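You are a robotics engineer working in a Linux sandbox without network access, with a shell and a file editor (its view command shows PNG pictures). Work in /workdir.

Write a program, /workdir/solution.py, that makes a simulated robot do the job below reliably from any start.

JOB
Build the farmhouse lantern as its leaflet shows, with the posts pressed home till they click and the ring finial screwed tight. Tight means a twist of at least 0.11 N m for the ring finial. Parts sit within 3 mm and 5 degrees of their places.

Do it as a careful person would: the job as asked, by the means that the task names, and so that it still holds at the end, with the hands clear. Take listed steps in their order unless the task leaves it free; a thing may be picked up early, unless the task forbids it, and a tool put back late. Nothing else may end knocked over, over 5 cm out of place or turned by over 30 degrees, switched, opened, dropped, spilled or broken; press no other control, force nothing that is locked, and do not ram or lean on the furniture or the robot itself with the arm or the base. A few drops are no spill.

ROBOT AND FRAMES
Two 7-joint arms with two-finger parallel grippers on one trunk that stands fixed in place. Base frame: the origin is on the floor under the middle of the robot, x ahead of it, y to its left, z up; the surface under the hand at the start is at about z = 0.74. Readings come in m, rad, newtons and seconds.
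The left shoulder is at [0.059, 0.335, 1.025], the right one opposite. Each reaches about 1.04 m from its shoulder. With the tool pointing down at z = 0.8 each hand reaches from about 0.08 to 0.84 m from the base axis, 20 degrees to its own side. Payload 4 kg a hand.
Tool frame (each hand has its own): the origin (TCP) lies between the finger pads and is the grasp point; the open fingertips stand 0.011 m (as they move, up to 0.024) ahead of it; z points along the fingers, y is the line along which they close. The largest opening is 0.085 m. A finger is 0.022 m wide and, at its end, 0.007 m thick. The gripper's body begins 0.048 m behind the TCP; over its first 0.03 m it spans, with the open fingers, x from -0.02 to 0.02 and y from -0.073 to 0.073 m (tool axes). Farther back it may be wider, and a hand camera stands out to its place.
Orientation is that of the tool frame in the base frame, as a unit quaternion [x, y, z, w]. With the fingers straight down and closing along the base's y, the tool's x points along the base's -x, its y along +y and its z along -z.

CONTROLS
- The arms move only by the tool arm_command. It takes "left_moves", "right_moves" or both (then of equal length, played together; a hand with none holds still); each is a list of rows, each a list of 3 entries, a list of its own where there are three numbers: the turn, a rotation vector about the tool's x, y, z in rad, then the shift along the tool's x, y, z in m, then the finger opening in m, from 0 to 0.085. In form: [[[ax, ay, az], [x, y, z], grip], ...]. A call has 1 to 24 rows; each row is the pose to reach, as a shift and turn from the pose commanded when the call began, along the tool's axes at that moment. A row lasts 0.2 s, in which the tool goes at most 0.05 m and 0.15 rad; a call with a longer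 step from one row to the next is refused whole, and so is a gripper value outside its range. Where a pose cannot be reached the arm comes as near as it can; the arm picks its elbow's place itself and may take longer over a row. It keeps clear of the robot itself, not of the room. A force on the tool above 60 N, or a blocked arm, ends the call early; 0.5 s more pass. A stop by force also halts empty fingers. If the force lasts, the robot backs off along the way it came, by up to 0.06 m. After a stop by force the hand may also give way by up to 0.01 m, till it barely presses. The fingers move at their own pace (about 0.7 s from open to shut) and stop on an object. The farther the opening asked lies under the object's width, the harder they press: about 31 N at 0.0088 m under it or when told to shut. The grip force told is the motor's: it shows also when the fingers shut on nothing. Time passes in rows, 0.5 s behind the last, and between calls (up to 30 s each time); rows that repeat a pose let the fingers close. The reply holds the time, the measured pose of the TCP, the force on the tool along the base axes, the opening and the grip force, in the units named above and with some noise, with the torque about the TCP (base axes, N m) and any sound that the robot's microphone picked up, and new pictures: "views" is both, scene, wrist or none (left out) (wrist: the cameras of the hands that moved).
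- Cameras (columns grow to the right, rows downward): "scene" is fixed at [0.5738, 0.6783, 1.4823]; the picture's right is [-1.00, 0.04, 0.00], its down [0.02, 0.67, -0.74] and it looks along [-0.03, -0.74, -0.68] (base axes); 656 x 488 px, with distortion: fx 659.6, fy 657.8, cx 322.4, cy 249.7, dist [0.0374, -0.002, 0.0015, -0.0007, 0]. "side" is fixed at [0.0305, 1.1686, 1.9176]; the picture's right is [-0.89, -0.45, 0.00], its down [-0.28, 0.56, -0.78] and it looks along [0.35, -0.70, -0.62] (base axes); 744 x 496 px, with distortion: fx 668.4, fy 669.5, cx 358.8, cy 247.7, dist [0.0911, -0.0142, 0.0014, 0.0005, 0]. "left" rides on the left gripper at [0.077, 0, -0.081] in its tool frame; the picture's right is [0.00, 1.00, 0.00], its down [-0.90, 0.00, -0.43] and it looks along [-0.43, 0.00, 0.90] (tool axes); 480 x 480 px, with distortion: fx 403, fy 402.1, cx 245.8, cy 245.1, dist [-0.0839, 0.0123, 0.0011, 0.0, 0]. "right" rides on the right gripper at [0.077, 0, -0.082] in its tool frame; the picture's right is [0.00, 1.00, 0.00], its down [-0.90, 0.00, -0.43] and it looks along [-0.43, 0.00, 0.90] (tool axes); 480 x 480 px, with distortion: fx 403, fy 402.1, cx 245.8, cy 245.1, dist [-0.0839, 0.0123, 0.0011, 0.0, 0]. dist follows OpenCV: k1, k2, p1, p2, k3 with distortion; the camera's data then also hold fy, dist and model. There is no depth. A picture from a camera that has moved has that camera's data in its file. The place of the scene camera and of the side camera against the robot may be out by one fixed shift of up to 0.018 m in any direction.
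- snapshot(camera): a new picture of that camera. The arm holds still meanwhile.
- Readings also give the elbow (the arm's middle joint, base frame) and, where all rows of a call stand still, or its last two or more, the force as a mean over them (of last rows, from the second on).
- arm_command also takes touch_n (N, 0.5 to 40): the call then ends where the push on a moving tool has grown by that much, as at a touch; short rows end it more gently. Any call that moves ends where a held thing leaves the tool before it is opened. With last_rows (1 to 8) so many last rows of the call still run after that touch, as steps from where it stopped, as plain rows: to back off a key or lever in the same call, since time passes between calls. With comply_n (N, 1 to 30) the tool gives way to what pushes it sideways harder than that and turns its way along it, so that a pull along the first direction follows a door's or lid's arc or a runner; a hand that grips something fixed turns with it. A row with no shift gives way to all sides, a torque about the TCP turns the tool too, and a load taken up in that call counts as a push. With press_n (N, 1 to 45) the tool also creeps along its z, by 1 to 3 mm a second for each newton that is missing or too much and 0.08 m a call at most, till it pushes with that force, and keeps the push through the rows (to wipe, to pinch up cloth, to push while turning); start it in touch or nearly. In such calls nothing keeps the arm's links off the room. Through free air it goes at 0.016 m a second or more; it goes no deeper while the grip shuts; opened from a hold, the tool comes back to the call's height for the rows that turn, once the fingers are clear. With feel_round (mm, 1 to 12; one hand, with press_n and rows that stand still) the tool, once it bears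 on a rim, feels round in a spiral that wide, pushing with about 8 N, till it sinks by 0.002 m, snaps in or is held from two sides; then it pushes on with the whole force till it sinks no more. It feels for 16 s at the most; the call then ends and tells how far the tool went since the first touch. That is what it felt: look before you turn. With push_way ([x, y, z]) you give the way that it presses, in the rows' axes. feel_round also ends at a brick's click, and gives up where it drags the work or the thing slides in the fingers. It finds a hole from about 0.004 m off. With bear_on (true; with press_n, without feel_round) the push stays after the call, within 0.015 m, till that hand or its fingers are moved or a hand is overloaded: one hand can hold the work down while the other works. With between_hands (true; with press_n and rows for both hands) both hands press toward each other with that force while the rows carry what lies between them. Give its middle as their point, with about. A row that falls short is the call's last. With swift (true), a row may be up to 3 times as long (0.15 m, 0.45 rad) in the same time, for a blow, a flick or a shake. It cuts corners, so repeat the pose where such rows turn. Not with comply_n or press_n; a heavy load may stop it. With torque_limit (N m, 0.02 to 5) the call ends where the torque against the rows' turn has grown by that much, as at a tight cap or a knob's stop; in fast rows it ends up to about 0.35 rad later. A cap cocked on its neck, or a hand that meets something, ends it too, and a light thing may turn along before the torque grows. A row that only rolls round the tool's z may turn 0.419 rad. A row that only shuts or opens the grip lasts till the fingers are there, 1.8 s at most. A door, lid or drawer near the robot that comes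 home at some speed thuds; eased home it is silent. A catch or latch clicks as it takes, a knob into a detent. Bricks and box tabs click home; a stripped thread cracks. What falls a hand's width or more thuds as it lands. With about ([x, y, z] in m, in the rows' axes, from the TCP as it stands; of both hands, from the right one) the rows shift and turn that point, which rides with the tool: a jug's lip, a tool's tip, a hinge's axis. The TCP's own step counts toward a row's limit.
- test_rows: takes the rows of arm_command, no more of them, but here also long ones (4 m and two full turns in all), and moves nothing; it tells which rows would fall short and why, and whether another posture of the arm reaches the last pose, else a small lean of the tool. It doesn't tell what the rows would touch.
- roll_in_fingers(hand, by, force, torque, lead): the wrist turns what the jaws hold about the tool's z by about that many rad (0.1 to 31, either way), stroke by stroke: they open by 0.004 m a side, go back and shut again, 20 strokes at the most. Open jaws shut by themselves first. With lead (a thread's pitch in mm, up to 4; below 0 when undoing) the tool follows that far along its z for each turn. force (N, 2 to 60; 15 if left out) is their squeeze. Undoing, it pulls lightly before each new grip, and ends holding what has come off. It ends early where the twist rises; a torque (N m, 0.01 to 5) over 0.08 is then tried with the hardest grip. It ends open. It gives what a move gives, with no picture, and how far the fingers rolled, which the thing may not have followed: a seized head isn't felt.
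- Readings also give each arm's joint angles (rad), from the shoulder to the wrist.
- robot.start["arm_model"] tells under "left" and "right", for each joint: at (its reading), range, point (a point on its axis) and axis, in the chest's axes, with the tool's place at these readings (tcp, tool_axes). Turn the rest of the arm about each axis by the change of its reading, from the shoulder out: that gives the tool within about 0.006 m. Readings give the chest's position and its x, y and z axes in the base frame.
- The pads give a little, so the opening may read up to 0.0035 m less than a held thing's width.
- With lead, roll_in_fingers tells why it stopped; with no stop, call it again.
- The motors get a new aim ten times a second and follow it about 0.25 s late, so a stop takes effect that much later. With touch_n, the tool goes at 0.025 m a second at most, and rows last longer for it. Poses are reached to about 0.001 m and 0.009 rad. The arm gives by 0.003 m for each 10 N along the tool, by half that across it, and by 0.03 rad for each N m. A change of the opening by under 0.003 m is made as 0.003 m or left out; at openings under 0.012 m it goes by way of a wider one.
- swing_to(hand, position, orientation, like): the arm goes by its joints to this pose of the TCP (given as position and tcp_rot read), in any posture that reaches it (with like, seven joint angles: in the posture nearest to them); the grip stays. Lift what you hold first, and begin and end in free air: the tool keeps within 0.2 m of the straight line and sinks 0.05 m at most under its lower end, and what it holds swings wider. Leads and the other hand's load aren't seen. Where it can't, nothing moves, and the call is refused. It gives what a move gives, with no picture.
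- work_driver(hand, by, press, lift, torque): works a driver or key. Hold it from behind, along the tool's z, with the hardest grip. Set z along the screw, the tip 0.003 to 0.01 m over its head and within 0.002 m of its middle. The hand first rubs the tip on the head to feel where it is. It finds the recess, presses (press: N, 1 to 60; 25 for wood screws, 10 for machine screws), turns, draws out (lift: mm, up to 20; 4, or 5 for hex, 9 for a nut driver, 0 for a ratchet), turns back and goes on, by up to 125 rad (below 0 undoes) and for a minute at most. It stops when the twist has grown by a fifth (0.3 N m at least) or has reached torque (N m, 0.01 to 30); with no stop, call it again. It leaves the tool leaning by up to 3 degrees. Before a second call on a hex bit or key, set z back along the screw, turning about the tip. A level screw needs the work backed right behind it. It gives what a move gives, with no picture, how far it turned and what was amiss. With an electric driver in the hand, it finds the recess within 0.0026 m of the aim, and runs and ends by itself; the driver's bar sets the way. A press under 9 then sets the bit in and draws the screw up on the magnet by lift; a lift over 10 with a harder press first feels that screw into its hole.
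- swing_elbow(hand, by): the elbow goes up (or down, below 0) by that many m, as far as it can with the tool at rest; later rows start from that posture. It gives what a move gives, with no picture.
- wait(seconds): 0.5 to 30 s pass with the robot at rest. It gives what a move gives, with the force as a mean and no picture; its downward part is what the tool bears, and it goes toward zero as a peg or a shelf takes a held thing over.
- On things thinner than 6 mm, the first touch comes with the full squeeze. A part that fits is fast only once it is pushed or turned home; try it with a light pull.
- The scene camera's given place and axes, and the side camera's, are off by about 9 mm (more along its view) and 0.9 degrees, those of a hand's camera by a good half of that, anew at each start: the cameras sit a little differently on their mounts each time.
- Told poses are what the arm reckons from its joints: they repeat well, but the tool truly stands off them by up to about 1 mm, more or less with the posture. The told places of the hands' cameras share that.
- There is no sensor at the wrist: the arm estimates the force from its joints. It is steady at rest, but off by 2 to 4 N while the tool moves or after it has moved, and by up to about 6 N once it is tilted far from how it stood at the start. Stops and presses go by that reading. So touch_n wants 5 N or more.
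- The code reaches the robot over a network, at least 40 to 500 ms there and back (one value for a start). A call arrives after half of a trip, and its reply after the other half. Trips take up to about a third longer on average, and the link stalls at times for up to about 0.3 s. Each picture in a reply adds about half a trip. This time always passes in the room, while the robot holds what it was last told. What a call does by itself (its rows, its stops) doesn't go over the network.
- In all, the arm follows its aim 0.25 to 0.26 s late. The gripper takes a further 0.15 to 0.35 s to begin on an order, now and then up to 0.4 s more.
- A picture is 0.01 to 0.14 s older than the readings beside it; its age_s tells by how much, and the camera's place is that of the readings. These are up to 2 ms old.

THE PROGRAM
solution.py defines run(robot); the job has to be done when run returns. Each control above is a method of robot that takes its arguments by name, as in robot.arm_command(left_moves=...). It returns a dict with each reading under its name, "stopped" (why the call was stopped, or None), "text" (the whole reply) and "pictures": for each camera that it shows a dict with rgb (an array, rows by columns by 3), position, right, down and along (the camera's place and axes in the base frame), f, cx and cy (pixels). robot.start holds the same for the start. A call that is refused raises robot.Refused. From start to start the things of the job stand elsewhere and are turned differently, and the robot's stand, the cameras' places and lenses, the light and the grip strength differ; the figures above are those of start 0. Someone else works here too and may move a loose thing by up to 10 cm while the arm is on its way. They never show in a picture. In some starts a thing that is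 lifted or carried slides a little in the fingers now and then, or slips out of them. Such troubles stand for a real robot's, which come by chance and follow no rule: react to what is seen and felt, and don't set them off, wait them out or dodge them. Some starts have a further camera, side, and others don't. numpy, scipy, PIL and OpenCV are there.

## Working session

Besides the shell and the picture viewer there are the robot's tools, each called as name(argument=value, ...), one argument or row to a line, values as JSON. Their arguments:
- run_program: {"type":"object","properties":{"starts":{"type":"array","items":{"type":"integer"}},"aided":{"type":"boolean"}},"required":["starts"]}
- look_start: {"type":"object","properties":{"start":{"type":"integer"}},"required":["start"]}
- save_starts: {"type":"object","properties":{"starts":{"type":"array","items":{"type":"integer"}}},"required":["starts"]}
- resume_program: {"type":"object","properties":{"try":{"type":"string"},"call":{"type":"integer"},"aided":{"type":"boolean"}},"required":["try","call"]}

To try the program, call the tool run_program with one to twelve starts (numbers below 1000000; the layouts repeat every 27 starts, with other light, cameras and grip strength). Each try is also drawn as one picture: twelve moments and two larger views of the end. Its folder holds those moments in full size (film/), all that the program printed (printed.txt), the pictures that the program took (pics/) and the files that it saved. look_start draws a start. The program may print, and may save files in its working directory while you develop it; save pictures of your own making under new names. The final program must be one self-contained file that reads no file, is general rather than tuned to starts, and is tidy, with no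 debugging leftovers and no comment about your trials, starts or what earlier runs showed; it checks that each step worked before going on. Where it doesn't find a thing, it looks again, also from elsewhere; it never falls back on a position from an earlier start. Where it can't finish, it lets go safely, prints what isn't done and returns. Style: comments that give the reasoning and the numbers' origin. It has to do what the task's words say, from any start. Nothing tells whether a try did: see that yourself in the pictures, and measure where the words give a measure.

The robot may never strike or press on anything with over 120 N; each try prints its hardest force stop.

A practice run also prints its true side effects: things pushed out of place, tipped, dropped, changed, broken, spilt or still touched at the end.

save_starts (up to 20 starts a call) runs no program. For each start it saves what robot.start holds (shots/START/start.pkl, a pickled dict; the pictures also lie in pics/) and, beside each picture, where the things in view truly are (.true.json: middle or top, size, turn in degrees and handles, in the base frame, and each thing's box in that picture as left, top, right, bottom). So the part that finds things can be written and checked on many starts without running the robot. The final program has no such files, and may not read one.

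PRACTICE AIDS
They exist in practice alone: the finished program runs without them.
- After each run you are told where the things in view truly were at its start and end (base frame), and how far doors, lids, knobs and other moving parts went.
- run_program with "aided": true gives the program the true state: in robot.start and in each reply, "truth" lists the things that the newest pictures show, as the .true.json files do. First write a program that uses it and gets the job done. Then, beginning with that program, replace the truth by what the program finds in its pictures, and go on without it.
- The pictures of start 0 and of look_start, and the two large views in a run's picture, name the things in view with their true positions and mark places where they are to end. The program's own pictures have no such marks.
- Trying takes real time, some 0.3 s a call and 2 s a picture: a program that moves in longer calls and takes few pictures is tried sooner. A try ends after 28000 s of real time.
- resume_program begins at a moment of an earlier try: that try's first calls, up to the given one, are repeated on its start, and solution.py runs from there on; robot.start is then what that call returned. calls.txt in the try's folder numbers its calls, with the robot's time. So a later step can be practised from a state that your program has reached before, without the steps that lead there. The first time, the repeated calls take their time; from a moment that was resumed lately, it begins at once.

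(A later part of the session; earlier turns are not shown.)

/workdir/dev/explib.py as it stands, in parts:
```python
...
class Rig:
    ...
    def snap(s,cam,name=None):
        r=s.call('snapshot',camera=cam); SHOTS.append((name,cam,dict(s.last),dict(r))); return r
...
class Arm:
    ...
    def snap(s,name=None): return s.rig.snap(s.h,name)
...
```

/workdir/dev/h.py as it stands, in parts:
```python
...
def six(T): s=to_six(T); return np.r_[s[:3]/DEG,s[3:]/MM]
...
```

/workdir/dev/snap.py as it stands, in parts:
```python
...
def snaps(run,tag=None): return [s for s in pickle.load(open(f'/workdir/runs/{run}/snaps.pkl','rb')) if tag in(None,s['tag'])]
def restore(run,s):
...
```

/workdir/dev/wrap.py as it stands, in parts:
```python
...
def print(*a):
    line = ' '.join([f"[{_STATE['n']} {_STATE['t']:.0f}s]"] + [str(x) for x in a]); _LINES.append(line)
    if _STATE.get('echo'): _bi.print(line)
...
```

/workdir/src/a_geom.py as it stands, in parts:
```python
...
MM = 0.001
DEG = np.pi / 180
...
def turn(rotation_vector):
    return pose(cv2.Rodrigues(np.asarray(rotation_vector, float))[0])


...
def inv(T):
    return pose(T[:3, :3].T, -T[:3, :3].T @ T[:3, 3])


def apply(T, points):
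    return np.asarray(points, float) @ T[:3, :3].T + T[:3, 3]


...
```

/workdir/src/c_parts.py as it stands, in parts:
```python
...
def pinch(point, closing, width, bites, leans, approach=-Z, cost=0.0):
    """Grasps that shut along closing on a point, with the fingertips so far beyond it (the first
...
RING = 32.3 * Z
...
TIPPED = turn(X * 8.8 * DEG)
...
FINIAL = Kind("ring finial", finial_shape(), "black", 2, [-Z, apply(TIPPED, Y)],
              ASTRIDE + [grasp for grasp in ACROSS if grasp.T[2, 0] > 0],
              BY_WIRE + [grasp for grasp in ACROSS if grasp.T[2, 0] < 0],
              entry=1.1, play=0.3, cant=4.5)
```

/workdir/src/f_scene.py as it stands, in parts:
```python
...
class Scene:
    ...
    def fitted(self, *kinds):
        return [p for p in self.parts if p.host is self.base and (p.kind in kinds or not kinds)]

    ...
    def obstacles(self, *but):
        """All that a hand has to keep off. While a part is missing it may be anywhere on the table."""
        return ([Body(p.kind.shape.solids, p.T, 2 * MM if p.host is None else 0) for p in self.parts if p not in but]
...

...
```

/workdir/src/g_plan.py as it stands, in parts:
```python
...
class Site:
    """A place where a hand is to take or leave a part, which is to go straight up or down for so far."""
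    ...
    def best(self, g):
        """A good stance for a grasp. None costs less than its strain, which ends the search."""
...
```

```bash
cd /workdir; cat src/j_job.py
```

```text
# ------------------------------------------------------------------------------------------
# The leaflet's steps
# ------------------------------------------------------------------------------------------

class Unfinished(Exception):
    """A step has failed too often."""


class Builder(Worker):
    TRIES = 10

    def __init__(self, robot):
        super().__init__(robot)
        self.seat = None          # the seat that is being filled
        self.hand = self.right    # the hand that set the last part in

    # -- trying again --

    def persist(self, what, step, *arguments, tries=TRIES):
        """Do a step; after a mishap put things in order and try again."""
        for attempt in range(tries):
            if attempt % 6 == 0:
                self.left.misses, self.right.misses = [], []
            try:
                if attempt:
                    self.recover(attempt)
                result = step(*arguments)
                print(f"done: {what}")
                return result
            except Mishap as mishap:
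                print(f"{what}: {mishap}")
        raise Unfinished(what)

    def check_hands(self):
        """A hand that carries nothing opens, lest it pull at what it was working on."""
        for hand in self.hands:
            if hand.load and hand.opening < hand.load.width - 4.5 * MM:
                self.strike(hand.load)
            if not hand.load:
                hand.grip(max(hand.order, 24 * MM))

    def look_in_seat(self, views, bar):
        """A missing part may have dropped into its seat. Chance fits agree by up to 0.45, so a fit
        that poor counts only once the part has been seen nowhere else."""
        for part in self.scene.loose(self.seat.kind):
            if norm(self.seat.error(part.T)[:3, 3]) < 6 * MM:
                self.gauge_free(part, self.seat, views, 0.6)
        if self.seat.kind in self.scene.missing():
            part = Part(self.seat.kind, self.seat.T)
            self.scene.parts.append(part)
            if not self.gauge_free(part, self.seat, views, bar):
                self.scene.parts.remove(part)

    def recover(self, attempt):
        """Find out how things stand now."""
        scene = self.scene
        self.check_hands()
        if self.seat and attempt % 3 == 2:
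            for part in scene.loose(self.seat.kind):
                self.strike(part)
        scene.wary = scene.base is None or bool(scene.missing())
        for hand in self.hands:
            self.get_clear(hand)
        if self.seat is None:
            return
        views = self.find_lantern()
        self.look_in_seat(views, 0.6)
        known, glimpses, self.glimpses = list(scene.parts), self.glimpses, []
        self.search(views + glimpses, scene.last_seen)
        for part in scene.loose():
            if part not in known:
                self.examine(part)
        self.look_in_seat(views, 0.4)
        for hand in self.hands:
            if hand.load and attempt % 3 == 0:
                with suppress(NoWay):
                    self.move_aside(hand.load)

    def leave_off(self):
        """Put down what is held, and take both hands out of the way."""
        for hand in self.hands:
            try:
                self.check_hands()
                if hand.load:
                    self.move_aside(hand.load)
            except Mishap as mishap:
                print(f"putting down: {mishap}")
        for hand in self.hands:
            try:
                if hand.load:
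                    hand.glide(raised(hand.T, -0.3), step=2 * MM, touch_n=TOUCH)
                    self.let_go(hand, hand.opening + 12 * MM)
                self.park(hand)
            except Mishap as mishap:
                print(f"parking: {mishap}")

    # -- parts that are set in --

    def candidates(self, seat):
        """The loose parts for a seat. One that lies on the base is in the way of the others."""
        parts = self.scene.loose(seat.kind)
        if not parts:
            raise Mishap(f"no {seat.kind.name} is to be seen")
        return [p for p in parts if np.abs(apply(inv(self.scene.base.T), p.middle)[:2]).max() < 68 * MM] or parts

    def fetch(self, seat):
        """Get a part into a hand, in a grip in which it can be set in."""
        scene, kind = self.scene, seat.kind
        straight = kind.entry - kind.early + 3 * MM
        for _ in range(5):
            for hand in self.hands:
                plan = hand.load and hand.load.kind is kind and held_plan(scene, hand, seat.goals, straight)
                if plan:
                    return plan
                if hand.load:
                    self.move_aside(hand.load)
            parts = self.candidates(seat)
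            with suppress(Askew):
                if plan := best_plan(scene, self.hands, parts, kind.grasps, seat.goals, straight):
                    self.approach(plan)
                    self.watch(plan, seat, [plan.take.back, plan.take.up, plan.leave.up, plan.leave.back])
                    self.take(plan)
                    return plan
                if plans := kind is not FINIAL and handover_plans(scene, self.hands, parts[0], seat.goals[0], straight):
                    self.hand_over(*plans, seat)
                else:
                    self.move_aside(parts[0])
        raise Mishap(f"no hand can set the {kind.name} in")

    def bring(self, seat):
        """Fetch a part and set it into its seat, with the other hand looking on. If the part has
        slid far in the fingers on the way, the hand needs another stance."""
        for _ in range(3):
            plan = self.fetch(seat)
            hand = self.hand = plan.hand
            self.travel(hand, plan.leave.up.tools[-1], plan.leave.up.joints)
            if plan.take is None or hand.other.is_parked:
                self.watch(plan, seat, [plan.leave.up, plan.leave.back])
            self.align(plan.part, seat)
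            if np.less(apart(inv(plan.part.local), plan.grasp.T), (8 * MM, 7 * DEG)).all():
                break
        self.insert(plan.part, seat)
        return plan

    def install(self, seat):
        part = next((p for p in self.scene.loose(seat.kind) if seat.holds(p.T)), None)
        if part is None:
            plan = self.bring(seat)
            part = plan.part
            self.let_go(plan.hand, plan.leave.opening)
            if not self.gauge_free(part, seat, [plan.hand.look(), plan.hand.other.look()]):
                self.lose(part, f"the {part.kind.name} isn't at its seat")
            if not seat.holds(part.T):
                raise Mishap(f"the {part.kind.name} doesn't sit right")
        self.count_in(part, seat)
        return part

    def fit_part(self, what, kind, anchor, offset):
        self.seat = Seat(kind, anchor, offset)
        return self.persist(what, self.install, self.seat)

    def centre_wreath(self, wreath):
        """The wreath lands anywhere in its play, which is as wide as the job allows. If it lies
        far to one side, push it in with the side of the shut fingers."""
        base = self.scene.base
        seat = Seat(WREATH, base, np.eye(4))
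        for _ in range(3):
            off = (wreath.T - base.T)[:3, 3] * [1, 1, 0]
            if norm(off) < 1.4 * MM:
                return
            # The wreath's radius and half a finger's width, with the fingertips 3 mm over the base.
            there = base.T[:3, 3] + unit(off) * (45 + 11) * MM + (3 * MM + fingertip(0)) * Z
            away = unit(off) * (norm(off) + 4 * MM)
            turns = np.array([(side, skew) for side in (0, 180) for skew in (0, 10, -10)])
            tools = [tool_pose(there + away, heading(off) + (side + skew) * DEG, 0.0) for side, skew in turns]
            hand = self.reach_in(tools, np.abs(turns[:, 1]) / 10, 0.0, self.hand)
            start = hand.aim
            hand.glide(shift(-away) @ start, step=1 * MM, touch_n=TOUCH)
            hand.glide(start, step=4 * MM)
            self.get_clear(hand)
            hand.grip(WIDE_OPEN)
            self.gauge_free(wreath, seat, [hand.look(), hand.other.look()])
            self.count_in(wreath, seat)

    def press_home(self, post, clicks):
        """A post slides in the fingers before its catch takes, so push on its top with the
        fingertips, astride the dowel. The hand leans a little, so that a known edge of the
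        tips bears, and that edge goes over the post's axis; more lean makes the wrist give."""
        if self.line.clicks > clicks:
            return
        top, opening = apply(post.T, (POST_LENGTH + 4) * MM * Z), 12 * MM
        turns = np.array([(yaw, lean) for yaw in range(-90, 91, 15) for lean in (3, 6, 9, 12, 16)])
        tools = [tool_pose(top, yaw * DEG, lean * DEG) @ shift(9.5 * MM, 0, -fingertip(opening)) for yaw, lean in turns]
        hand = self.reach_in(tools, (turns[:, 1] / 6) ** 2, opening, self.hand)
        above = hand.aim
        touched = hand.glide(raised(above, -16 * MM), step=1 * MM, touch_n=TOUCH)
        for force in (26, 38):
            # The catch takes at about 16 N. The post has 2 mm to go; a hand that went further has slid off.
            if touched and self.line.clicks == clicks and hand.T[2, 3] > above[2, 3] - 9 * MM:
                hand.press(force, rows=8)
        hand.glide(raised(hand.T, 45 * MM), step=10 * MM)
        if self.line.clicks == clicks:
            raise Mishap("the post doesn't click")

    # -- the finial --

    ROUND_RING = 60 * MM     # an opening that clears the ring, which is 43 mm across
    STROKE_END = 100 * DEG   # of the wrist's roll, whose ends are at 175 degrees either way
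    # The twist reads -0.1 to 0.25 N m while the finial runs free, so 0.42 is at least 0.17 N m: well
    # over the 0.11 asked for, and well under the 0.8 that the thread bears. The loose lantern would
    # turn along at 0.2 N m; pressed onto the board with 25 N it holds about 0.7.
    TIGHT, HOLD_DOWN = 0.42, 25

    def clear_round_base(self):
        """Move what lies so near the base that no hand could get at it once the lantern is up."""
        scene = self.scene
        lantern = Body([Solid(box(68, 68, -24, POST_LENGTH + 20), box(25, 25, 200, 220))], scene.base.T)
        bodies = scene.obstacles(*scene.parts) + [lantern]
        for part in [p for p in scene.parts if p.kind in (ROOF, DISC, FINIAL)]:
            sites = (Site(hand, part.kind, part.kind.grasps, part.T, 20 * MM, bodies) for hand in self.hands)
            stances = (site.best(g) for site in sites for g in range(len(site.grasps)))
            if part.host or not any(stance and stance.cost < 6 for stance in stances):
                self.move_aside(part)

    def straddle(self, finial, seat):
        """Lower open fingers over the ring, with the other hand looking on from the side. Returns the first."""
        sites = [Site(hand, FINIAL, ASTRIDE, finial.T, 0.0, self.scene.obstacles(finial), cant=2) for hand in self.hands]
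        plans = [Plan(site.hand, finial, grasp, site.best(g), site.best(g)) for site in sites for g, grasp in enumerate(ASTRIDE) if site.best(g)]
        plan = min(plans, key=lambda plan: plan.take.cost, default=None)
        if plan is None:
            raise Mishap("no hand reaches the ring from above")
        self.approach(plan)
        self.watch(plan, seat, [plan.take.back])
        if plan.hand.glide(plan.take.back.tools[0], step=5 * MM, touch_n=TOUCH + 2):
            raise Mishap("the fingers met something on the way to the ring")
        return plan.hand

    def look_at_ring(self, hand, finial, seat):
        """Open, roll the wrist back by half a turn, and see how the ring stands."""
        hand.grip(self.ROUND_RING)
        hand.note_aim(None)
        if hand.rolled > 25 * DEG:
            hand.roll(-np.pi, 20 * DEG)
        caught = seat.to_go(finial.T) < seat.CAUGHT
        if not (self.gauge_free(finial, seat, [hand.look(), hand.other.look()]) and seat.holds(finial.T)):
            if caught:
                raise Mishap("the finial can't be made out")
            self.lose(finial, "the finial doesn't stand on the stud")

    @staticmethod
    def square_up(hand, finial, seat, higher):
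        """Set the fingers square to the ring. Their tips would be only 1.8 mm over its foot, so a little higher."""
        tool = min((seat.home(finial.T) @ grasp.T for grasp in ASTRIDE), key=lambda T: apart(T, hand.T)[1])
        hand.glide(hand.eased(raised(tool, higher), finial.middle, 8 * DEG), step=4 * MM, turn_step=0.14)

    def stands_firm(self, hand):
        """The twist reads too unsteadily in a move, so turn on in small steps and read it at rest.
        From its seat the finial takes 18 degrees to come tight."""
        hand.press(self.HOLD_DOWN)
        for _ in range(6):
            if hand.twist < self.TIGHT:
                hand.roll(4 * DEG, 2 * DEG, press_n=self.HOLD_DOWN)
        return hand.twist >= self.TIGHT

    def wring(self, hand, force):
        """Grip the ring, bear down and turn to the end of the stroke. True if it came tight before."""
        hand.grip(0.0)
        if not 4 * MM < hand.opening < 10 * MM:
            raise Mishap("the fingers didn't shut on the ring")
        hand.press(force)
        tight, limit = False, 0.3 if force == self.HOLD_DOWN else 0.45
        for _ in range(5):
            if hand.rolled < self.STROKE_END - 2 * DEG and not tight:
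                stopped = hand.roll(min(self.STROKE_END - hand.rolled, 120 * DEG), 5 * DEG, press_n=force, torque_limit=limit)
                tight = (stopped or hand.twist > limit) and self.stands_firm(hand)
        # A light press, so that the fingers don't dive when they open. It leaves the commanded pose 5 mm deep.
        hand.press(7)
        hand.grip(self.ROUND_RING)
        hand.play([raised(hand.aim, 5 * MM)])
        return tight

    def screw_on(self, seat):
        """Half a turn at a time. The thread is started under a light push. While the finial runs
        free, the fingers stay 12 mm apart and drive the ring like a fork, which puts no side load
        on the loose roof. For the last two strokes or so they grip it and hold the lantern down."""
        finial = (self.scene.fitted(FINIAL) or [self.install(seat)])[0]
        hand = self.straddle(finial, seat)
        self.look_at_ring(hand, finial, seat)
        to_go = seat.LENGTH
        for stroke in range(24):
            to_go = min(to_go, seat.to_go(finial.T))
            caught, forked = to_go < seat.CAUGHT, 1.2 * MM < to_go < seat.CAUGHT
            self.square_up(hand, finial, seat, (3 if forked else 1) * MM)
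            start, lag, tight = hand.rolled, 13 * DEG * forked, False   # the ring's play in the fork
            if forked:
                hand.grip(12 * MM)
                hand.roll(self.STROKE_END - start, 12 * DEG)
            else:
                tight = self.wring(hand, self.HOLD_DOWN if caught else 7 if stroke < 4 else 15)
            to_go -= caught * seat.LEAD * max(hand.rolled - start - lag, 0.0) / (2 * np.pi)
            yaw = yaw_of(inv(seat.T) @ hand.T @ inv(ASTRIDE[0].T)) + lag
            finial.local = inv(self.scene.base.T) @ seat.T @ upright((max(to_go, 0.0) - seat.LENGTH) * Z, yaw)
            self.look_at_ring(hand, finial, seat)
            if tight and seat.to_go(finial.T) > 1.8 * MM:
                raise Mishap("the finial jams before it is down on the disc")
            if tight:
                self.get_clear(hand)
                return
        raise Mishap("the finial isn't tight")

    def build(self):
        self.persist("finding the parts", self.survey)
        base = self.scene.base
        holder = self.fit_part("candle holder", HOLDER, base, shift(-12 * MM * Z))
        wreath = self.fit_part("wreath", WREATH, holder, shift(12 * MM * Z))
        self.persist("centring the wreath", self.centre_wreath, wreath)
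        self.fit_part("candle", CANDLE, holder, shift(4 * MM * Z))
        with suppress(Unfinished):
            self.persist("making room round the base", self.clear_round_base, tries=3)
        # Far ones first, so that no hand has to reach over what stands already.
        for number, (x, y) in enumerate(CORNERS, 1):
            clicks = self.line.clicks
            post = self.fit_part(f"post {number}", POST, base, shift(x * MM, y * MM, 0))
            self.persist(f"pressing post {number} home", self.press_home, post, clicks)
        for number, side in enumerate((0, -90, 90, 180), 1):
            self.fit_part(f"panel {number}", PANEL, base, turn(side * DEG * Z) @ shift(PITCH * MM * X))
        frame = self.fit_part("top frame", FRAME, base, shift(POST_LENGTH * MM * Z))
        roof = self.fit_part("roof", ROOF, frame, shift(4 * MM * Z))
        self.fit_part("disc", DISC, roof, shift(DISC_SEAT * MM * Z))
        self.seat = Thread(FINIAL, roof, shift(((DISC_SEAT + 10) * MM + Thread.LENGTH) * Z))
        self.persist("ring finial", self.screw_on, self.seat)


def run(robot):
    builder = Builder(robot)
    try:
        builder.build()
        print("The lantern is built.")
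    except Unfinished as step:
        print(f"Not done: {step}, and the steps after it.")
    builder.leave_off()
```

```bash
cd /workdir; cat dev/s42.py; cat dev/snap.py; cat dev/force.py; cat dev/h.py | head -60
```

```text
exec(open('/workdir/dev/snap.py').read())
def plans(W,p,seat):
    sc=W.scene;kind=p.kind;st=kind.entry-kind.early+3*MM;t=time.time()
    a=best_plan(sc,W.hands,[p],kind.grasps,seat.goals,st)
    b=not a and kind is not FINIAL and handover_plans(sc,W.hands,p,seat.goals[0],st)
    c=None
    if not a and not b:
        c=any(Site(h,kind,kind.lifts,p.T,20*MM,sc.obstacles(p)).best(g) for h in W.hands for g in range(len(kind.lifts)))
    return ('direct' if a else 'handover' if b else 'lift' if c else 'NONE'),round(time.time()-t,1),a
if __name__=='__main__':
    run='028_start210';s=[s for s in snaps(run) if s['n']<=128][-1];W=restore(run,s);sc=W.scene;sc.wary=False
    for p in list(sc.parts):
        if p.kind is CANDLE: sc.parts.remove(p)
    for h in W.hands: h.load=None
    views=[view_at(W,i) for i in (137,140,142)]
    T,=sc.seek(CANDLE,views,0.95,1,True);p=Part(CANDLE,T);sc.parts.append(p)
    print(sc.way_round(p,views),T[:3,2],plans(W,p,W.seat)[:2])
    run='028_start207';s=[s for s in snaps(run,'fetch') if s['n']<=503][-1];W=restore(run,s);sc=W.scene
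    seat=Thread(FINIAL,W.seat.anchor,W.seat.offset);p=sc.loose(FINIAL)[0];r=plans(W,p,seat);print(r[:2])
    if r[2]: print(r[2].hand.name,six(r[2].take.back.tools[0]),r[2].take.back.gap,r[2].take.cost)
    run='028_start201';s=[s for s in snaps(run,'aside') if s['n']<=372][-1];W=restore(run,s);sc=W.scene;p=W.part;print(p.kind.name,p.host.name)
    spots=[spot for spot in sc.bare_spots(view_at(W,374))];print(spots)
    for poses in p.kind.on_board:
        t=time.time();goals=[sc.resting(p.kind,shift(spot)@T@shift(-p.kind.shape.middle)) for spot in spots for T in poses]
        print(len(poses),round(tilt_of(poses[0])/DEG),bool(held_plan(sc,p.host,goals,10*MM)),round(time.time()-t,1))
exec(open('/workdir/dev/h.py').read())
sys.path.insert(0,'/workdir/dev')
import rl,functools
KINDS={k.name:k for k in (BASE,HOLDER,WREATH,CANDLE,POST,PANEL,FRAME,ROOF,DISC,FINIAL)}
class Done(BaseException): pass
@functools.lru_cache(1)
def tape(run): return rl.load(run)
def snaps(run,tag=None): return [s for s in pickle.load(open(f'/workdir/runs/{run}/snaps.pkl','rb')) if tag in(None,s['tag'])]
def restore(run,s):
    L=tape(run);W=Builder(Still(L[0][2]));sc=W.scene
    W.line.readings=next(r for _,_,r in L[s['n']::-1] if isinstance(r,dict) and 'left_position' in r)
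    for h,m,o in zip(W.hands,s['mounts'],s['orders']): h.mount,h.order=m,o;h.note_aim(None)
    sc.board,sc.wary=s['board'],s['wary'];sc.parts=[Part(KINDS[k],T.copy()) for k,_,T,_ in s['parts']];sc.base=sc.parts[s['base']]
    for p,(_,host,_,w) in zip(sc.parts,s['parts']):
        p.width=w;p.host=host and {'base':sc.base,'left':W.left,'right':W.right}[host]
        if p.host in W.hands: p.host.load=p
    for p in sc.fitted():
        under={ROOF:FRAME,DISC:ROOF,FINIAL:ROOF,WREATH:HOLDER,CANDLE:HOLDER}.get(p.kind);p.anchor=sc.fitted(under)[0] if under else sc.base
        p.place=inv(p.anchor.T)@p.T;p.place[:2,3]=np.round(p.place[:2,3]/0.052)*0.052
    W.seat=s['seat'] and Seat(KINDS[s['seat'][0]],sc.parts[s['seat'][1]],s['seat'][2])
    W.part=None if s['part'] is None else sc.parts[s['part']];W.L=L
    return W
def view_at(W,i):
    keep=W.line.readings;r=W.L[i][2];W.line.readings=next(r for _,_,r in W.L[i::-1] if isinstance(r,dict) and 'left_position' in r)
    (c,p),=r['pictures'].items();v=(W.left if c=='left' else W.right).view(p);W.line.readings=keep;return v
def truth_at(W,i):
    t=W.L[i][2].get('truth',[]);return t['things'] if isinstance(t,dict) else t


# ---- development only: lets chosen parts fall on their way, to exercise the recovery ----
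_travel = Worker.travel
def _dropping(self, hand, tool, joints, make_room=True):
    if 'rng' not in _STATE:
        _STATE['rng'] = rng = np.random.default_rng(int(self.first_views[0].image.sum()) % 1000003)
        kinds = [HOLDER, WREATH, CANDLE, POST, PANEL, FRAME, ROOF, DISC, FINIAL]
        _STATE['drops'] = {k: int(rng.integers(4)) if k in (POST, PANEL) else 0 for k in kinds if rng.random() < 0.4}
        print('     drops', {k.name: n for k, n in _STATE['drops'].items()})
    part, rng = hand.load, _STATE['rng']
    if part and _STATE['drops'].get(part.kind) == len(self.scene.fitted(part.kind)):
        del _STATE['drops'][part.kind]
        self.get_clear(hand)
        route = self.space(hand).route(hand.joints, joints)
        f = rng.random()
        if route:
            q = hand.joints + f * (route[0] - hand.joints)
            hand.swing_to(hand.forward(q)[1][0], q)
        where = part.middle
        hand.load = None
        hand.grip(min(part.width + 0.03, WIDE_OPEN))
        hand.grip(0.0)
        hand.load = part
        raise Mishap(f"FORCED DROP of the {part.kind.name} at {f:.2f} {np.round(where, 3)}")
    return _travel(self, hand, tool, joints, make_room)
Worker.travel = _dropping
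import sys,pickle,glob,time
import numpy as np
np.set_printoptions(precision=3,suppress=True,linewidth=170)
for _f in sorted(glob.glob('/workdir/src/[a-z]_*.py')): exec(compile(open(_f).read(),_f,'exec'),globals())
from PIL import Image
def six(T): s=to_six(T); return np.r_[s[:3]/DEG,s[3:]/MM]
def draw(view,sights,scale=2,crop=None,gamma=0.8,rgb=None):
    im=(255*((view.picture['rgb'] if rgb is None else rgb)/255.)**gamma).astype(np.uint8)
    im=cv2.resize(im,None,fx=scale,fy=scale,interpolation=cv2.INTER_CUBIC)
    pts=[]
    for s in sights:
        if s.view is not view or not len(s.samples): continue
        s.measure(2.2)
        for a,o,c in zip(s.at,s.offset,s.clear):
            col=(0,255,0) if abs(o)<1.2 and c>0.25 else (255,0,0)
            cv2.circle(im,tuple(np.round(((a+0.5)*scale-0.5)*16).astype(int)),12,col,-1,cv2.LINE_AA,4)
        pts.append(s.at)
    if crop=='auto' and pts:
        p=np.vstack(pts);lo=np.maximum(p.min(0)-12,0).astype(int);hi=(p.max(0)+12).astype(int);crop=(lo[0],lo[1],hi[0],hi[1])
    if crop and crop!='auto': im=im[crop[1]*scale:crop[3]*scale,crop[0]*scale:crop[2]*scale]
    return im
def save(ims,cols=None,path='/workdir/tmp/a.png',maxw=1900):
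    cols=cols or len(ims); rows=[]
    for k in range(0,len(ims),cols):
        r=ims[k:k+cols];H=max(o.shape[0] for o in r)
        rows.append(np.hstack([np.pad(o,((0,H-o.shape[0]+2),(0,2),(0,0))) for o in r]))
    W=max(r.shape[1] for r in rows)
    M=np.vstack([np.pad(r,((0,0),(0,W-r.shape[1]),(0,0))) for r in rows])
    f=min(1,maxw/M.shape[1],1500/M.shape[0])
    if f<1: M=cv2.resize(M,None,fx=f,fy=f,interpolation=cv2.INTER_AREA)
    Image.fromarray(M).save(path)
class Still:
    Refused=RuntimeError
    def __init__(s,start): s.start=start
TRUE={'base':'lantern base','candle holder':'candle holder','wreath':'boxwood candle ring','candle':'pillar candle','post':'corner post','panel':'cross panel','top frame':'top frame','roof':'lantern roof','disc':'roof disc','ring finial':'ring finial'}
def versus(kind,T,truth):
    c=apply(T,kind.shape.middle);L=[t for t in truth if t['name']==TRUE[kind.name]]
    if not L: return 'no truth'
    t=min(L,key=lambda t:norm(np.array(t['centre'])-c))
    return f"{kind.name:13s} d {np.round((c-t['centre'])*1000,1)} tilt {tilt_of(T)/DEG:.1f}/{t['tilt']} yaw {wrap(yaw_of(T)/DEG-t['yaw'],90) if kind.turns else 0:.1f}"
def _desc(T): return f"lean {angle_between(T[:3,2],-Z)/DEG:.0f} cam {heading(T[:3,0])/DEG:.0f} at {T[:3,3]}"
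```

```bash
cd /workdir; cat src/f_scene.py
```

```text
# ------------------------------------------------------------------------------------------
# What is known of the table
# ------------------------------------------------------------------------------------------

class Part:
    """One part. Its pose is kept relative to its host: the hand that holds it, the base that it
    is fitted to, or nothing while it lies loose."""

    def __init__(self, kind, T):
        self.kind, self.host, self.local = kind, None, T
        self.width = 0.0      # between the pads, when it was taken
        self.proof = 0.0      # how well the looks so far bear out which end is its top
        self.anchor = None    # the part that carries it, once it is fitted
        self.place = None     # the middle of its seat, in that part's frame

    @property
    def T(self):
        return self.local if self.host is None else self.host.T @ self.local

    @property
    def middle(self):
        return apply(self.T, self.kind.shape.middle)

    def pass_to(self, host):
        self.local = self.T if host is None else inv(host.T) @ self.T
        self.host = host

    def settle(self, T):
        """Whatever a fit says, a fitted part sits level and within its play, give or take 0.5 mm."""
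        home, play = self.anchor.T @ self.place, self.kind.play + 0.5 * MM
        error = inv(home) @ T
        self.local = inv(self.host.T) @ home @ upright(np.clip(error[:3, 3], -play, play) * [1, 1, 0], yaw_of(error))

    def body(self):
        return Body(self.kind.shape.solids, self.T)


def board_shape():
    """Origin: the middle of the top face. Its rear edge merges with the leaflet's foot."""
    s = Shape()
    s.solid(box(165, 420, -9, 0))
    s.edge((-165, -420, 0), (-165, 420, 0), Z, -X)
    for side in (1, -1):
        s.edge((-165, side * 420, 0), (165, side * 420, 0), Z, side * Y)
    return s


BOARD = board_shape()
# Round the board: the table, the leaflet on its stand, the walls behind it and to its right, and a shelf overhead.
TABLE = [Solid(box(520, 900, -60, -9))]
LEAFLET = [Solid(box(100, 215, -9, -3, 268), box(15, 215, 250, 260, 353))]
WALLS = [Solid(box(1000, 50, -100, 1500, 0, -660)), Solid(box(50, 1000, -100, 1500, 420)), Solid(box(150, 1000, 650, 850, 250))]
# On the board: a pin, the disc's block, the racks of the posts and the panels, and two rails.
FIXTURES = ([Solid(circle(3, 0, -130, -118, 8), circle(3, 8.5, -130, -118, 8)), Solid(box(13.5, 13.5, 0, 8, -125, 118)),
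             Solid(box(122.5, 20, 0, 16, -7.5, 190))] + [Solid(box(10, 55, 0, 15, x, 320)) for x in (-105, -40, 25, 90)]
            + [Solid(box(35, 4, 0, 8, 75, y)) for y in (-281, -389)])
TRUNK = [Solid(box(200, 450, 0, 900))]
UNSEEN = [Solid(box(330, 700, 0, 160))]   # as high as a post in its rack
LIFTED = {POST: 4 * MM, DISC: 8 * MM}      # by the rack and the block
KIT = [(FRAME, 1), (ROOF, 1), (WREATH, 1), (CANDLE, 1), (PANEL, 4), (POST, 4), (HOLDER, 1), (DISC, 1), (FINIAL, 1)]


def shaken(view, turn_sigma=0.08 * DEG, shift_sigma=0.6 * MM):
    """A view's chain with the error of the arm's told pose as an unknown."""
    return [view.chain[0], Unknown(np.eye(4), turn_sigma, shift_sigma)] + view.chain[1:]


# A fitted pose, the share of its edges that the pictures show, and how much edge there should be.
Fit = namedtuple("Fit", "T edges length")


class Scene:
    # Silhouette and edges score up to 1 each. Together, parts in place score 1.3 to 2, or less when
    # half hidden; a part of another kind scores up to 1.3, and chance fits stay under 0.95.
    SURE, LIKELY, POSSIBLE = 1.45, 1.15, 0.95
    CELL = 0.05

    def __init__(self, table_height):
        self.board = shift(0.6, 0, table_height + 9 * MM)
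        self.base = None
        self.parts = []
        self.wary, self.last_seen = True, None

    def loose(self, kind=None):
        return [p for p in self.parts if p.host is None and p is not self.base and kind in (None, p.kind)]

    def fitted(self, *kinds):
        return [p for p in self.parts if p.host is self.base and (p.kind in kinds or not kinds)]

    def missing(self):
        return [kind for kind, count in KIT if sum(p.kind is kind for p in self.parts) < count]

    def others(self, *but):
        return [p.body() for p in self.parts if p not in but]

    def obstacles(self, *but):
        """All that a hand has to keep off. While a part is missing it may be anywhere on the table."""
        return ([Body(p.kind.shape.solids, p.T, 2 * MM if p.host is None else 0) for p in self.parts if p not in but]
                + [Body(TABLE + BOARD.solids, self.board), Body(LEAFLET, self.board, 8 * MM), Body(WALLS, self.board, 20 * MM),
                   Body(FIXTURES, self.board, 1.5 * MM), Body(TRUNK, np.eye(4))] + [Body(UNSEEN, self.board)] * self.wary)

    def scans(self, views, kind, *but):
        known = self.others(*but) + ([Body(LEAFLET, self.board)] if self.base else [])
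        return [Scan(view, kind.colour, uncovered(view, known)) for view in views]

    def keen_scan(self, view, kind):
        """A scan that also shows a part in front of parts of another colour: those may hide it, but if
        its colour shows on them, it lies in front. The white base shows only round holder and wreath."""
        known, white = uncovered(view, [Body(LEAFLET, self.board)]), kind.colour == self.base.kind.colour
        mat = self.fitted(HOLDER, WREATH) * white
        for part in set(self.parts) - set(mat):
            shown = view.colours[kind.colour] * (part.kind.colour != kind.colour)
            if part is self.base and white:
                shown = 1 - grown(uncovered(view, [p.body() for p in mat]), 5)
            known = known * np.maximum(uncovered(view, [part.body()]), shown)
        return Scan(view, kind.colour, known)

    def resting(self, kind, T):
        """The pose, moved up or down to lie on the board or the table."""
        corners = apply(T, kind.shape.corners)
        on_board = (np.abs(apply(inv(self.board), corners)[:, :2]) < BOARD.corners.max(0)[:2]).all(1) | (self.base is None)
        lift = (self.board[2, 3] - np.where(on_board, 0, 9 * MM) - corners[:, 2]).max()
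        return raised(T, lift + (LIFTED.get(kind, 0) if tilt_of(T) < 0.3 else 0))

    def guesses(self, kind, scans, rests, centre, radius):
        """Where the silhouettes of a kind fit the views best, over all places and turns."""
        shape, found = kind.shape, []
        steps = np.arange(-radius, radius + 1e-6, self.CELL)
        cells = [centre + [x, y, 0] for x in steps for y in steps if 0.25 < centre[0] + x < self.board[0, 3] + 0.35]
        for rest in rests:
            lying = rest @ shift(-shape.middle)
            period = 2 * np.pi if tilt_of(rest) > 0.3 else 2 * np.pi / kind.turns if kind.turns else 1e-3
            # Turn in steps that move the outermost point by 5 mm.
            count = int(np.ceil(period * norm(apply(lying, shape.corners)[:, :2]).max() / (5 * MM)))
            for cell in cells:
                first = self.resting(kind, upright(cell) @ lying)
                for scan in scans:
                    if scan.promising(shape, first, 0.6 * self.CELL):
                        turned = [turn_about(cell, Z * period * k / count) @ first for k in range(count)]
                        found += sorted((scan.slide(shape, T, 0.6 * self.CELL) for T in turned), key=lambda f: -f[0])[:2]
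        distinct = []
        for score, T in sorted(found, key=lambda f: -f[0]):
            if score > 0.25 and all(not self.alike(kind, T, other) for other in distinct):
                distinct.append(T)
        return distinct

    @staticmethod
    def alike(kind, A, B, distance=8 * MM, angle=20 * DEG):
        return norm(apply(A, kind.shape.middle) - apply(B, kind.shape.middle)) < distance and apart(kind.nearest(A, B), B)[1] < angle

    def fitting(self, kind, T, views, others, spread, lean):
        """Fit a loose part's edges, starting from a guess."""
        middle = apply(T, kind.shape.middle)
        moved = Unknown(shift(middle), [lean, lean, 10 * DEG], [spread, spread, 0.7 * MM + lean * 0.02])
        chain = [moved, shift(-middle) @ T]
        sights = [Sight(view, kind.shape, backwards(shaken(view)) + chain, others) for view in views]
        sights = [sight for sight in sights if len(sight.samples) > 10]
        if not sights:
            return Fit(T, 0.0, 1.0)
        first = np.clip(max(1.2 * spread * s.view.focal[0] / norm(s.view.T[:3, 3] - middle) for s in sights), 4, 20)
        fit(sights, np.geomspace(first, 1.5, 8))
        return Fit(product(chain), agreement(sights, 1.5), sum(sight.vote.sum() for sight in sights if len(sight.samples)))

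    def refine(self, kind, T, views, but=(), spread=5 * MM):
        """The best fit near a guess. Most parts lie flat, so a fit that is free to tilt has to be
        clearly better. Edges that run side by side can trap a fit, so a poor one starts anew."""
        others, middle = self.others(*but), apply(T, kind.shape.middle)
        best = self.fitting(kind, T, views, others, spread, spread * 1.2 * DEG / MM)
        down = min((rest[2, :3] for rest in kind.rests), key=lambda up: angle_between(T[:3, :3] @ up, Z))
        flat = self.resting(kind, turn_about(middle, rotvec(swing(T[:3, :3] @ down, Z))) @ T)
        if apart(flat, T)[1] < 12 * DEG and abs(apply(flat, kind.shape.middle) - middle)[2] < 8 * MM:
            bonus, radius = 0.06, norm((apply(flat, kind.shape.corners) - middle)[:, :2]).max()
            steps = [shift(4 * MM * np.array(way)) for way in ((0, 0, 0), X, -X, Y, -Y)]
            steps += [turn_about(middle, Z * by * MM / radius) for by in (5, -5, 10)]
            for step in steps:
                again = self.fitting(kind, step @ flat, views, others, min(spread, 3 * MM), 0.2 * DEG)
                if again.edges + bonus > best.edges:
                    best, bonus = again, -0.06
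                if best.edges > 0.85:
                    break
        return best

    def refine_askew(self, kind, T, views, but=(), spread=5 * MM):
        """As refine, but a part that fits poorly may also lie across the board's edge or lean on
        something. With so many starts, false fits agree by up to 0.75. What stands in a rack can't
        lean, though a post may be turned far otherwise, and a panel seen edge-on always fits poorly."""
        best, others = self.refine(kind, T, views, but, spread), self.others(*but)

        def best_of(start, turns):
            starts = [self.resting(kind, turn_about(apply(start, kind.shape.middle), by * DEG) @ start) for by in turns]
            return max((self.fitting(kind, S, views, others, 4 * MM, 8 * DEG) for S in starts), key=lambda found: found.edges)

        if kind is POST and best.edges < 0.8:
            best = max([best] + [self.refine(kind, T @ turn(Z * by * DEG), views, but, spread) for by in (30, -30)], key=lambda found: found.edges)
        if best.edges > (0.45 if kind in (POST, PANEL) and tilt_of(best.T) < 5 * DEG else 0.8):
            return best
        leaning = best_of(best.T, [by * level(way * DEG) for by in (15, 30) for way in range(0, 360, 45)])
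        leaning = best_of(leaning.T, [by * Z for by in (0, 10, -10, 20, -20)])
        return leaning if leaning.edges > max(best.edges + 0.12, 0.78) else best

    def way_round(self, part, views):
        """Over 0 if a part's marks show where its pose puts them, under 0 if they show with its ends swapped."""
        kind, others, balance = part.kind, self.others(part), 0.0
        for view in views:
            T = self.fitting(kind, part.T, [view], others, 1.5 * MM, 1 * DEG).T
            for sign, way in ((1, T), (-1, kind.upended(T))):
                hits, expected = Sight(view, kind.marks, backwards(view.chain) + [way], others).matched(1.2)
                balance += sign * (hits - expected / 2)
        return balance

    def coloured(self, part, T, views):
        """Whether a part at this pose has its colour wherever it is in sight. Of a true one 0.65 has, or more."""
        points = apply(T, np.vstack([(solid.points + solid.middle) / 2 for solid in part.kind.shape.solids]))
        seen = [sample(view.colours[part.kind.colour], view.project(points))[~view.hidden(points, self.others(part)) & view.inside(view.project(points))]
                for view in views]
        return np.concatenate(seen + [[0.5]]).mean() > 0.3

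    def gone(self, part, view):
        """Whether a view shows plainly that a part is not where it was."""
        score, share = verdict(self.scans([view], part.kind, part), part.kind.shape, part.T)
        return share > 0.6 and score < 0.2 and self.fitting(part.kind, part.T, [view], self.others(part), 2 * MM, 2 * DEG).edges < 0.35

    def stray(self, kind, views, scans, centre, reach):
        """The best fit near a point of a part that may lie anyhow, so long as something bears it; or None.
        Of two fits that agree alike, the one that accounts for more edges is the true one, or else
        the more upright one. Flat parts look the same upside down."""
        others, shape = self.others(), kind.shape
        room = Room(others + [Body(TABLE + BOARD.solids + FIXTURES, self.board)])

        def borne(T):
            return room.gap(shape.solids, T, 20 * MM) < 8 * MM and room.distances(apply(T, shape.corners)).min() > -8 * MM

        def best_of(starts, known=()):
            fits = [self.fitting(kind, T, views, others, 4 * MM, 6 * DEG) for T in starts if len(kind.rests) > 1 or T[2, 2] > 0]
            fits = [found for found in fits if found.edges > 0.5 and borne(found.T)] + list(known)
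            longest = max((found.length for found in fits), default=1.0)
            return max(fits, default=None, key=lambda found: (found.edges - 0.4) * found.length / longest
                       + 0.5 * verdict(scans, shape, found.T)[0] + 0.05 * found.T[2, 2])

        # A silhouette hardly tells one end from the other, or how a part is turned about its own axis.
        best = best_of(way for T in tumbled(scans, kind, centre, reach, 8) for way in (T, kind.upended(T)))
        return best and best_of((best.T @ turn(Z * by * DEG) for by in (0, 15, -15, 30, -30)), [best])

    def strays(self, kind, views):
        """Parts that lie on or against other things, wherever their colour clumps over the table: how well
        silhouette and edges fit, and the pose. Being so free, such fits agree 0.08 better by chance."""
        x, z, size = self.board[0, 3], self.board[2, 3], np.ptp(kind.shape.corners, axis=0).max()
        grid = lattice(*(np.arange(low, high, 8 * MM) for low, high in ((0.25, x + 0.25), (-0.6, 0.6), (z - 5 * MM, z + 0.26))))
        scans = [self.keen_scan(view, kind) for view in views]
        fits = [self.stray(kind, views, scans, centre, max(24 * MM, 0.3 * size)) for centre in clumps(scans, grid, size, 3)]
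        return [(verdict(scans, kind.shape, found.T)[0], found.edges - 0.08, found.T) for found in fits if found and found.edges > 0.6]

    def seek(self, kind, views, bar, count=1, fallen=False):
        """The poses of up to so many parts of a kind that the views show and nothing accounts for."""
        rests = kind.rests if fallen or kind is FINIAL else kind.rests[:1]
        scans = self.scans(views, kind)
        fits = [self.refine(kind, self.resting(kind, T), views) for T in self.guesses(kind, scans, rests, self.board[:3, 3], 0.65)[:2 * count + 3]]
        judged = [(verdict(scans, kind.shape, T)[0], edges, T) for T, edges, _ in fits]
        if fallen and sum(score > 0.6 and edges > 0.8 for score, edges, _ in judged) < count:
            judged += self.strays(kind, views)
        judged = [(score + edges, T) for score, edges, T in judged if score > 0.45 and edges > 0.35 and score + edges > bar]
        found, known = [], [p.T for p in self.parts if p.kind is kind]
        for _, T in sorted(judged, key=lambda j: -j[0]):
            if all(Room([Body(kind.shape.solids, other)]).gap(kind.shape.solids, T, MM) > -MM for other in known + found):
                found.append(T)
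        return found[:count]

    def take_stock(self, views, bars=(SURE, LIKELY), fallen=False):
        """Add the parts that are missing and that the views show. Sure ones go first, and of those
        the large ones, so that their pixels are accounted for before the others are looked for."""
        for bar in bars:
            for kind, count in KIT:
                lacking = count - sum(p.kind is kind for p in self.parts)
                if lacking:
                    self.parts += [Part(kind, T) for T in self.seek(kind, views, bar, lacking, fallen)]

    def levelled(self, T):
        """A pose of the base, set flat on the board, with its x axis the one that points ahead."""
        return upright([*T[:2, 3], self.board[2, 3] + 24 * MM], wrap(yaw_of(T), np.pi / 2))

    def calibrate(self, views):
        """Fit the base and both cameras' mounts together. Each view alone would let a mount's
        error pass for a shift of the base; views from several sides tell the two apart. From afar
        a camera's turn and shift look much the same, so then its own hand's pads join in."""
        base = Unknown(self.levelled(self.base.T), [0.05 * DEG, 0.05 * DEG, 3 * DEG], [10 * MM, 10 * MM, 3 * MM])
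        mounts = {view.hand: Unknown(view.hand.mount, 0.6 * DEG, 6 * MM) for view in views}
        pads = {hand: Unknown(np.eye(4), 0.1 * DEG, 0.25 * MM) for hand in mounts}
        for view in views:
            view.chain[1] = mounts[view.hand]
        far = [Sight(view, BASE.shape, backwards(shaken(view, 0.05 * DEG, 0.5 * MM)) + [base]) for view in views]
        fit(far, np.geomspace(20, 2, 8))
        near = [Sight(View(view.picture, view.chain), PADS, [Inverse(mounts[view.hand]), pads[view.hand]]) for view in views]
        fit(far + near, np.geomspace(24, 1.5, 12))
        for view in views:
            view.hand.mount = view.chain[1] = mounts[view.hand].T
        self.base.local = base.T
        return min(agreement(far), agreement(near))

    def find_board(self, views):
        """The base stands near the middle of the board, squared to it."""
        board = Unknown(upright(self.base.T[:3, 3] - 24 * MM * Z, wrap(yaw_of(self.base.T), np.pi / 2)) @ shift(20 * MM * X),
                        [1e-4, 1e-4, 3 * DEG], [20 * MM, 20 * MM, 1e-4])
        fit([Sight(view, BOARD, backwards(shaken(view)) + [board]) for view in views], (25, 18, 12, 8, 5, 3, 2))
        self.board = board.T

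    def lantern_guesses(self, views):
        """Poses from which to fit the lantern: where it was, round about there, since its many
        upright edges can trap a fit, and where its silhouette shows."""
        here, built = self.levelled(self.base.T), [self.base] + self.fitted()
        yield here
        yield from (here @ upright(10 * MM * level(k * np.pi / 3), yaw * DEG) for yaw in (0, -7, 7) for k in range(6))
        shape = Shape()
        for part in built:
            for solid in part.kind.shape.solids:
                shape.solid(apply(inv(self.base.T) @ part.T, solid.corners) / MM)
        kind = Kind("lantern", shape, "any", 4, [-Z])
        yield from self.guesses(kind, self.scans(views, kind, *built), [turn(Z * (yaw_of(here) - np.pi / 4))], here[:3, 3], 0.1)[:12]

    def follow_lantern(self, views):
        """Fit the base anew, with all that is built on it. False if it isn't to be seen."""
        best, found = 0.65, None
        for guess in self.lantern_guesses(views):
            base = Unknown(self.levelled(guess), [0.05 * DEG, 0.05 * DEG, 5 * DEG], [10 * MM, 10 * MM, 1 * MM])
            chains = {self.base: [base], **{part: [base, part.local] for part in self.fitted()}}
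            bodies = {part: Body(part.kind.shape.solids, product(chains.get(part, [part.T]))) for part in self.parts}
            eyes = [backwards(shaken(view)) for view in views]
            sights = [Sight(view, part.kind.shape, eye + chain, [body for p, body in bodies.items() if p is not part])
                      for part, chain in chains.items() if part.kind.colour == "white" for view, eye in zip(views, eyes)]
            fit(sights, np.geomspace(12, 1.5, 8))
            if agreement(sights) > best:
                best, found = agreement(sights), base.T
            if best > 0.8:
                break
        if found is not None:
            self.base.local = found
        return found is not None

    def bare_spots(self, view, count=3):
        """Places on the board with room round them, on which a picture shows nothing, not even a shadow's edge."""
        grid = apply(self.board, [(x, y, 0) for x in np.arange(-0.12, 0.121, 0.02) for y in np.arange(-0.38, 0.381, 0.02)])
        room = Room(self.others() + [Body(FIXTURES, self.board), Body([Solid(box(110, 110, -24, 200))], self.base.T)])
        room = room.distances(grid + 10 * MM * Z).min(1)
        light = cv2.GaussianBlur(np.log(view.image.mean(2) + 6), (0, 0), 1.0)
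        edges = cv2.morphologyEx(light, cv2.MORPH_GRADIENT, np.ones((5, 5)))
        pixels = view.project(grid[:, None] + np.vstack([circle(r, 0, count=24) for r in (3, 8, 13, 18, 23)]) * MM)
        cost = sample(edges, pixels).max(1) / 0.03 + np.maximum(0.07 - room, 0) / 0.008 + np.maximum(grid[:, 0] - 0.6, 0) / 0.06
        spots = []
        for k in np.argsort(cost):
            if room[k] > 0.03 and view.inside(pixels[k]).all() and all(norm(grid[k] - spot) > 0.05 for spot in spots):
                spots.append(grid[k])
        return spots[:count]
```

```bash
cd /workdir; cat > dev/s43.py <<'E'
exec(open('/workdir/dev/snap.py').read())
def wire(bites,leans):
    out=[]
    for skew in range(-180,180,30):
        way=apply(turn(Y*skew*DEG),Z)
        for b in bites:
            for l in leans:
                for g in pinch(RING+15.5*way,apply(TIPPED,way),11.5,(b,),(l,),apply(TIPPED,Y)):
                    g.tag=(skew,b,l);out.append(g)
    return out
for run,n in (('028_start207',503),('028_start201',200)):
    S=[s for s in snaps(run) if s['n']<=n];s=S[-1];W=restore(run,s);sc=W.scene;sc.wary=False
    p=[p for p in sc.parts if p.kind is FINIAL][0];print(run,s['tag'],s['n'],p.host,six(inv(sc.board)@p.T),len(sc.fitted()))
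    G=wire((5,4,3,2.4),(0,6,12))
    for h in W.hands:
        site=Site(h,FINIAL,G,p.T,20*MM,sc.obstacles(p))
        ok={}
        for g,gr in enumerate(G):
            if abs(gr.tag[0])>120: continue
            b=site.best(g)
            if b: ok.setdefault(gr.tag,[]).append(round(b.cost,1))
        print(h.name,{k:min(v) for k,v in ok.items()})
E
OMP_NUM_THREADS=1 python3 dev/s43.py; grep -n -i "finial\|aside\|making room" runs/028_start201/log.txt | head -30
```

```text
028_start207 fetch 500 None [  -2.888  137.474 -112.864 -164.843  218.901   12.809] 14
left {(-30, 2.4, 0): np.float64(6.1), (30, 3, 6): np.float64(5.0), (30, 3, 12): np.float64(6.4), (30, 2.4, 0): np.float64(5.7), (30, 2.4, 6): np.float64(4.3), (30, 2.4, 12): np.float64(5.7), (60, 4, 6): np.float64(5.1), (60, 4, 12): np.float64(6.2), (60, 3, 0): np.float64(3.8), (60, 3, 6): np.float64(4.0), (60, 3, 12): np.float64(5.5), (60, 2.4, 0): np.float64(3.2), (60, 2.4, 6): np.float64(3.6), (60, 2.4, 12): np.float64(5.2), (90, 5, 0): np.float64(5.3), (90, 5, 6): np.float64(5.7), (90, 4, 0): np.float64(3.5), (90, 4, 6): np.float64(4.2), (90, 4, 12): np.float64(6.1), (90, 3, 0): np.float64(2.8), (90, 3, 6): np.float64(3.4), (90, 3, 12): np.float64(5.1), (90, 2.4, 0): np.float64(2.6), (90, 2.4, 6): np.float64(2.7), (90, 2.4, 12): np.float64(3.9), (120, 5, 0): np.float64(3.3), (120, 5, 6): np.float64(3.2), (120, 5, 12): np.float64(4.0), (120, 4, 0): np.float64(2.8), (120, 4, 6): np.float64(1.9), (120, 4, 12): np.float64(2.4), (120, 3, 0): np.float64(2.0), (120, 3, 6): np.float64(1.1), (120, 3, 12): np.float64(1.4), (120, 2.4, 0): np.float64(1.6), (120, 2.4, 6): np.float64(1.1), (120, 2.4, 12): np.float64(1.1)}
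right {(-30, 2.4, 0): np.float64(6.0), (30, 3, 6): np.float64(4.9), (30, 3, 12): np.float64(5.4), (30, 2.4, 0): np.float64(5.8), (30, 2.4, 6): np.float64(4.2), (30, 2.4, 12): np.float64(4.8), (60, 4, 6): np.float64(5.1), (60, 4, 12): np.float64(5.5), (60, 3, 0): np.float64(3.9), (60, 3, 6): np.float64(3.8), (60, 3, 12): np.float64(4.5), (60, 2.4, 0): np.float64(3.3), (60, 2.4, 6): np.float64(3.5), (60, 2.4, 12): np.float64(4.2), (90, 5, 0): np.float64(5.3), (90, 5, 6): np.float64(5.5), (90, 4, 0): np.float64(3.4), (90, 4, 6): np.float64(4.0), (90, 4, 12): np.float64(5.6), (90, 3, 0): np.float64(2.7), (90, 3, 6): np.float64(3.2), (90, 3, 12): np.float64(4.7), (90, 2.4, 0): np.float64(2.5), (90, 2.4, 6): np.float64(2.7), (90, 2.4, 12): np.float64(4.0), (120, 5, 0): np.float64(2.9), (120, 5, 6): np.float64(2.9), (120, 5, 12): np.float64(4.3), (120, 4, 0): np.float64(2.5), (120, 4, 6): np.float64(1.8), (120, 4, 12): np.float64(2.7), (120, 3, 0): np.float64(1.7), (120, 3, 6): np.float64(0.9), (120, 3, 12): np.float64(1.3), (120, 2.4, 0): np.float64(1.3), (120, 2.4, 6): np.float64(0.9), (120, 2.4, 12): np.float64(1.1)}
028_start201 recover 199 <__main__.Hand object at 0x7efd55c48190> [-57.149  98.66  -84.563  96.947  92.851  33.464] 3
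left {(-120, 5, 12): np.float64(6.0), (-120, 4, 12): np.float64(6.0), (-120, 3, 12): np.float64(5.6), (-120, 2.4, 12): np.float64(5.6), (-90, 3, 12): np.float64(7.9), (-90, 2.4, 12): np.float64(7.9), (60, 3, 12): np.float64(9.6), (60, 2.4, 12): np.float64(9.6), (90, 5, 12): np.float64(5.8), (90, 4, 12): np.float64(5.8), (90, 3, 12): np.float64(5.8), (90, 2.4, 12): np.float64(5.7), (120, 4, 12): np.float64(8.8), (120, 3, 12): np.float64(8.5), (120, 2.4, 12): np.float64(8.5)}
right {}
12:[19 64s]      seek ring finial 1 3.5s [0.65 0.11 0.76] tilt 99 vs truth [ 1.9  0.3 -0.6] tilt 98.8/99
89:[151 384s] making room round the base: stopped (left hand): the force on the tool passed its limit at 60 N (the readings are from after the stop); the commanded pose is now the measured one
92:[164 435s]      refine_askew ring finial edges 0.91 colour [0.25 0.26] moved [-0.04 -0.21 -0.03  0.81  0.29  0.36] vs truth [ 1.9  1.1 -1. ] tilt 98.9/99
93:[166 440s]      refine_askew ring finial edges 0.90 colour [0.64 0.64] moved [ 0.   -0.05 -0.   -0.57 -0.35  1.04] vs truth [ 0.7  1.  -0.8] tilt 98.9/99
94:[168 443s]      refine_askew ring finial edges 0.73 colour [0.72 0.68] moved [ 0.04  0.09  0.01 -0.42 -0.37 -0.49] vs truth [ 0.9  0.5 -0.3] tilt 98.8/99
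96:[171 448s] making room round the base: stopped in row 5 (left hand): the held thing left the tool; the commanded pose is now the measured one
98:[183 488s]      seek ring finial 1 3.2s [0.65 0.1  0.76] tilt 99 vs truth [ 1.5  0.6 -0.7] tilt 98.8/99
100:[188 516s]      refine_askew ring finial edges 0.89 colour [0.75 1.  ] moved [-0.02  0.05  0.01  0.33  0.22  0.22] vs truth [ 1.2  1.  -1. ] tilt 98.8/99
101:[190 522s]      refine_askew ring finial edges 0.87 colour [0.78 0.9 ] moved [ 0.02 -0.32 -0.06  0.35  0.14 -0.16] vs truth [ 1.4  1.2 -1.1] tilt 98.8/99
102:[192 525s]      refine_askew ring finial edges 0.81 colour [0.65 0.73] moved [ 0.01  0.13  0.02 -0.54 -0.18  0.13] vs truth [ 1.3  0.7 -0.9] tilt 98.8/99
105:[198 549s] making room round the base: the ring finial has slipped out
109:[211 592s]      strays ring finial 3 views 10s colour 0.56 edges 0.86 at [0.79 0.06 0.76] tilt 101 vs truth [ 1.5  0.1 -0.5] tilt 100.7/99; colour 0.56 edges 0.59 at [0.57 0.18 0.78] tilt 7 vs truth [-212.7  115.7   26.3] tilt 7.0/99
110:[211 592s]      seek ring finial 1 12.6s [0.79 0.06 0.76] tilt 99 vs truth [ 1.4  0.1 -0.5] tilt 98.8/99
```

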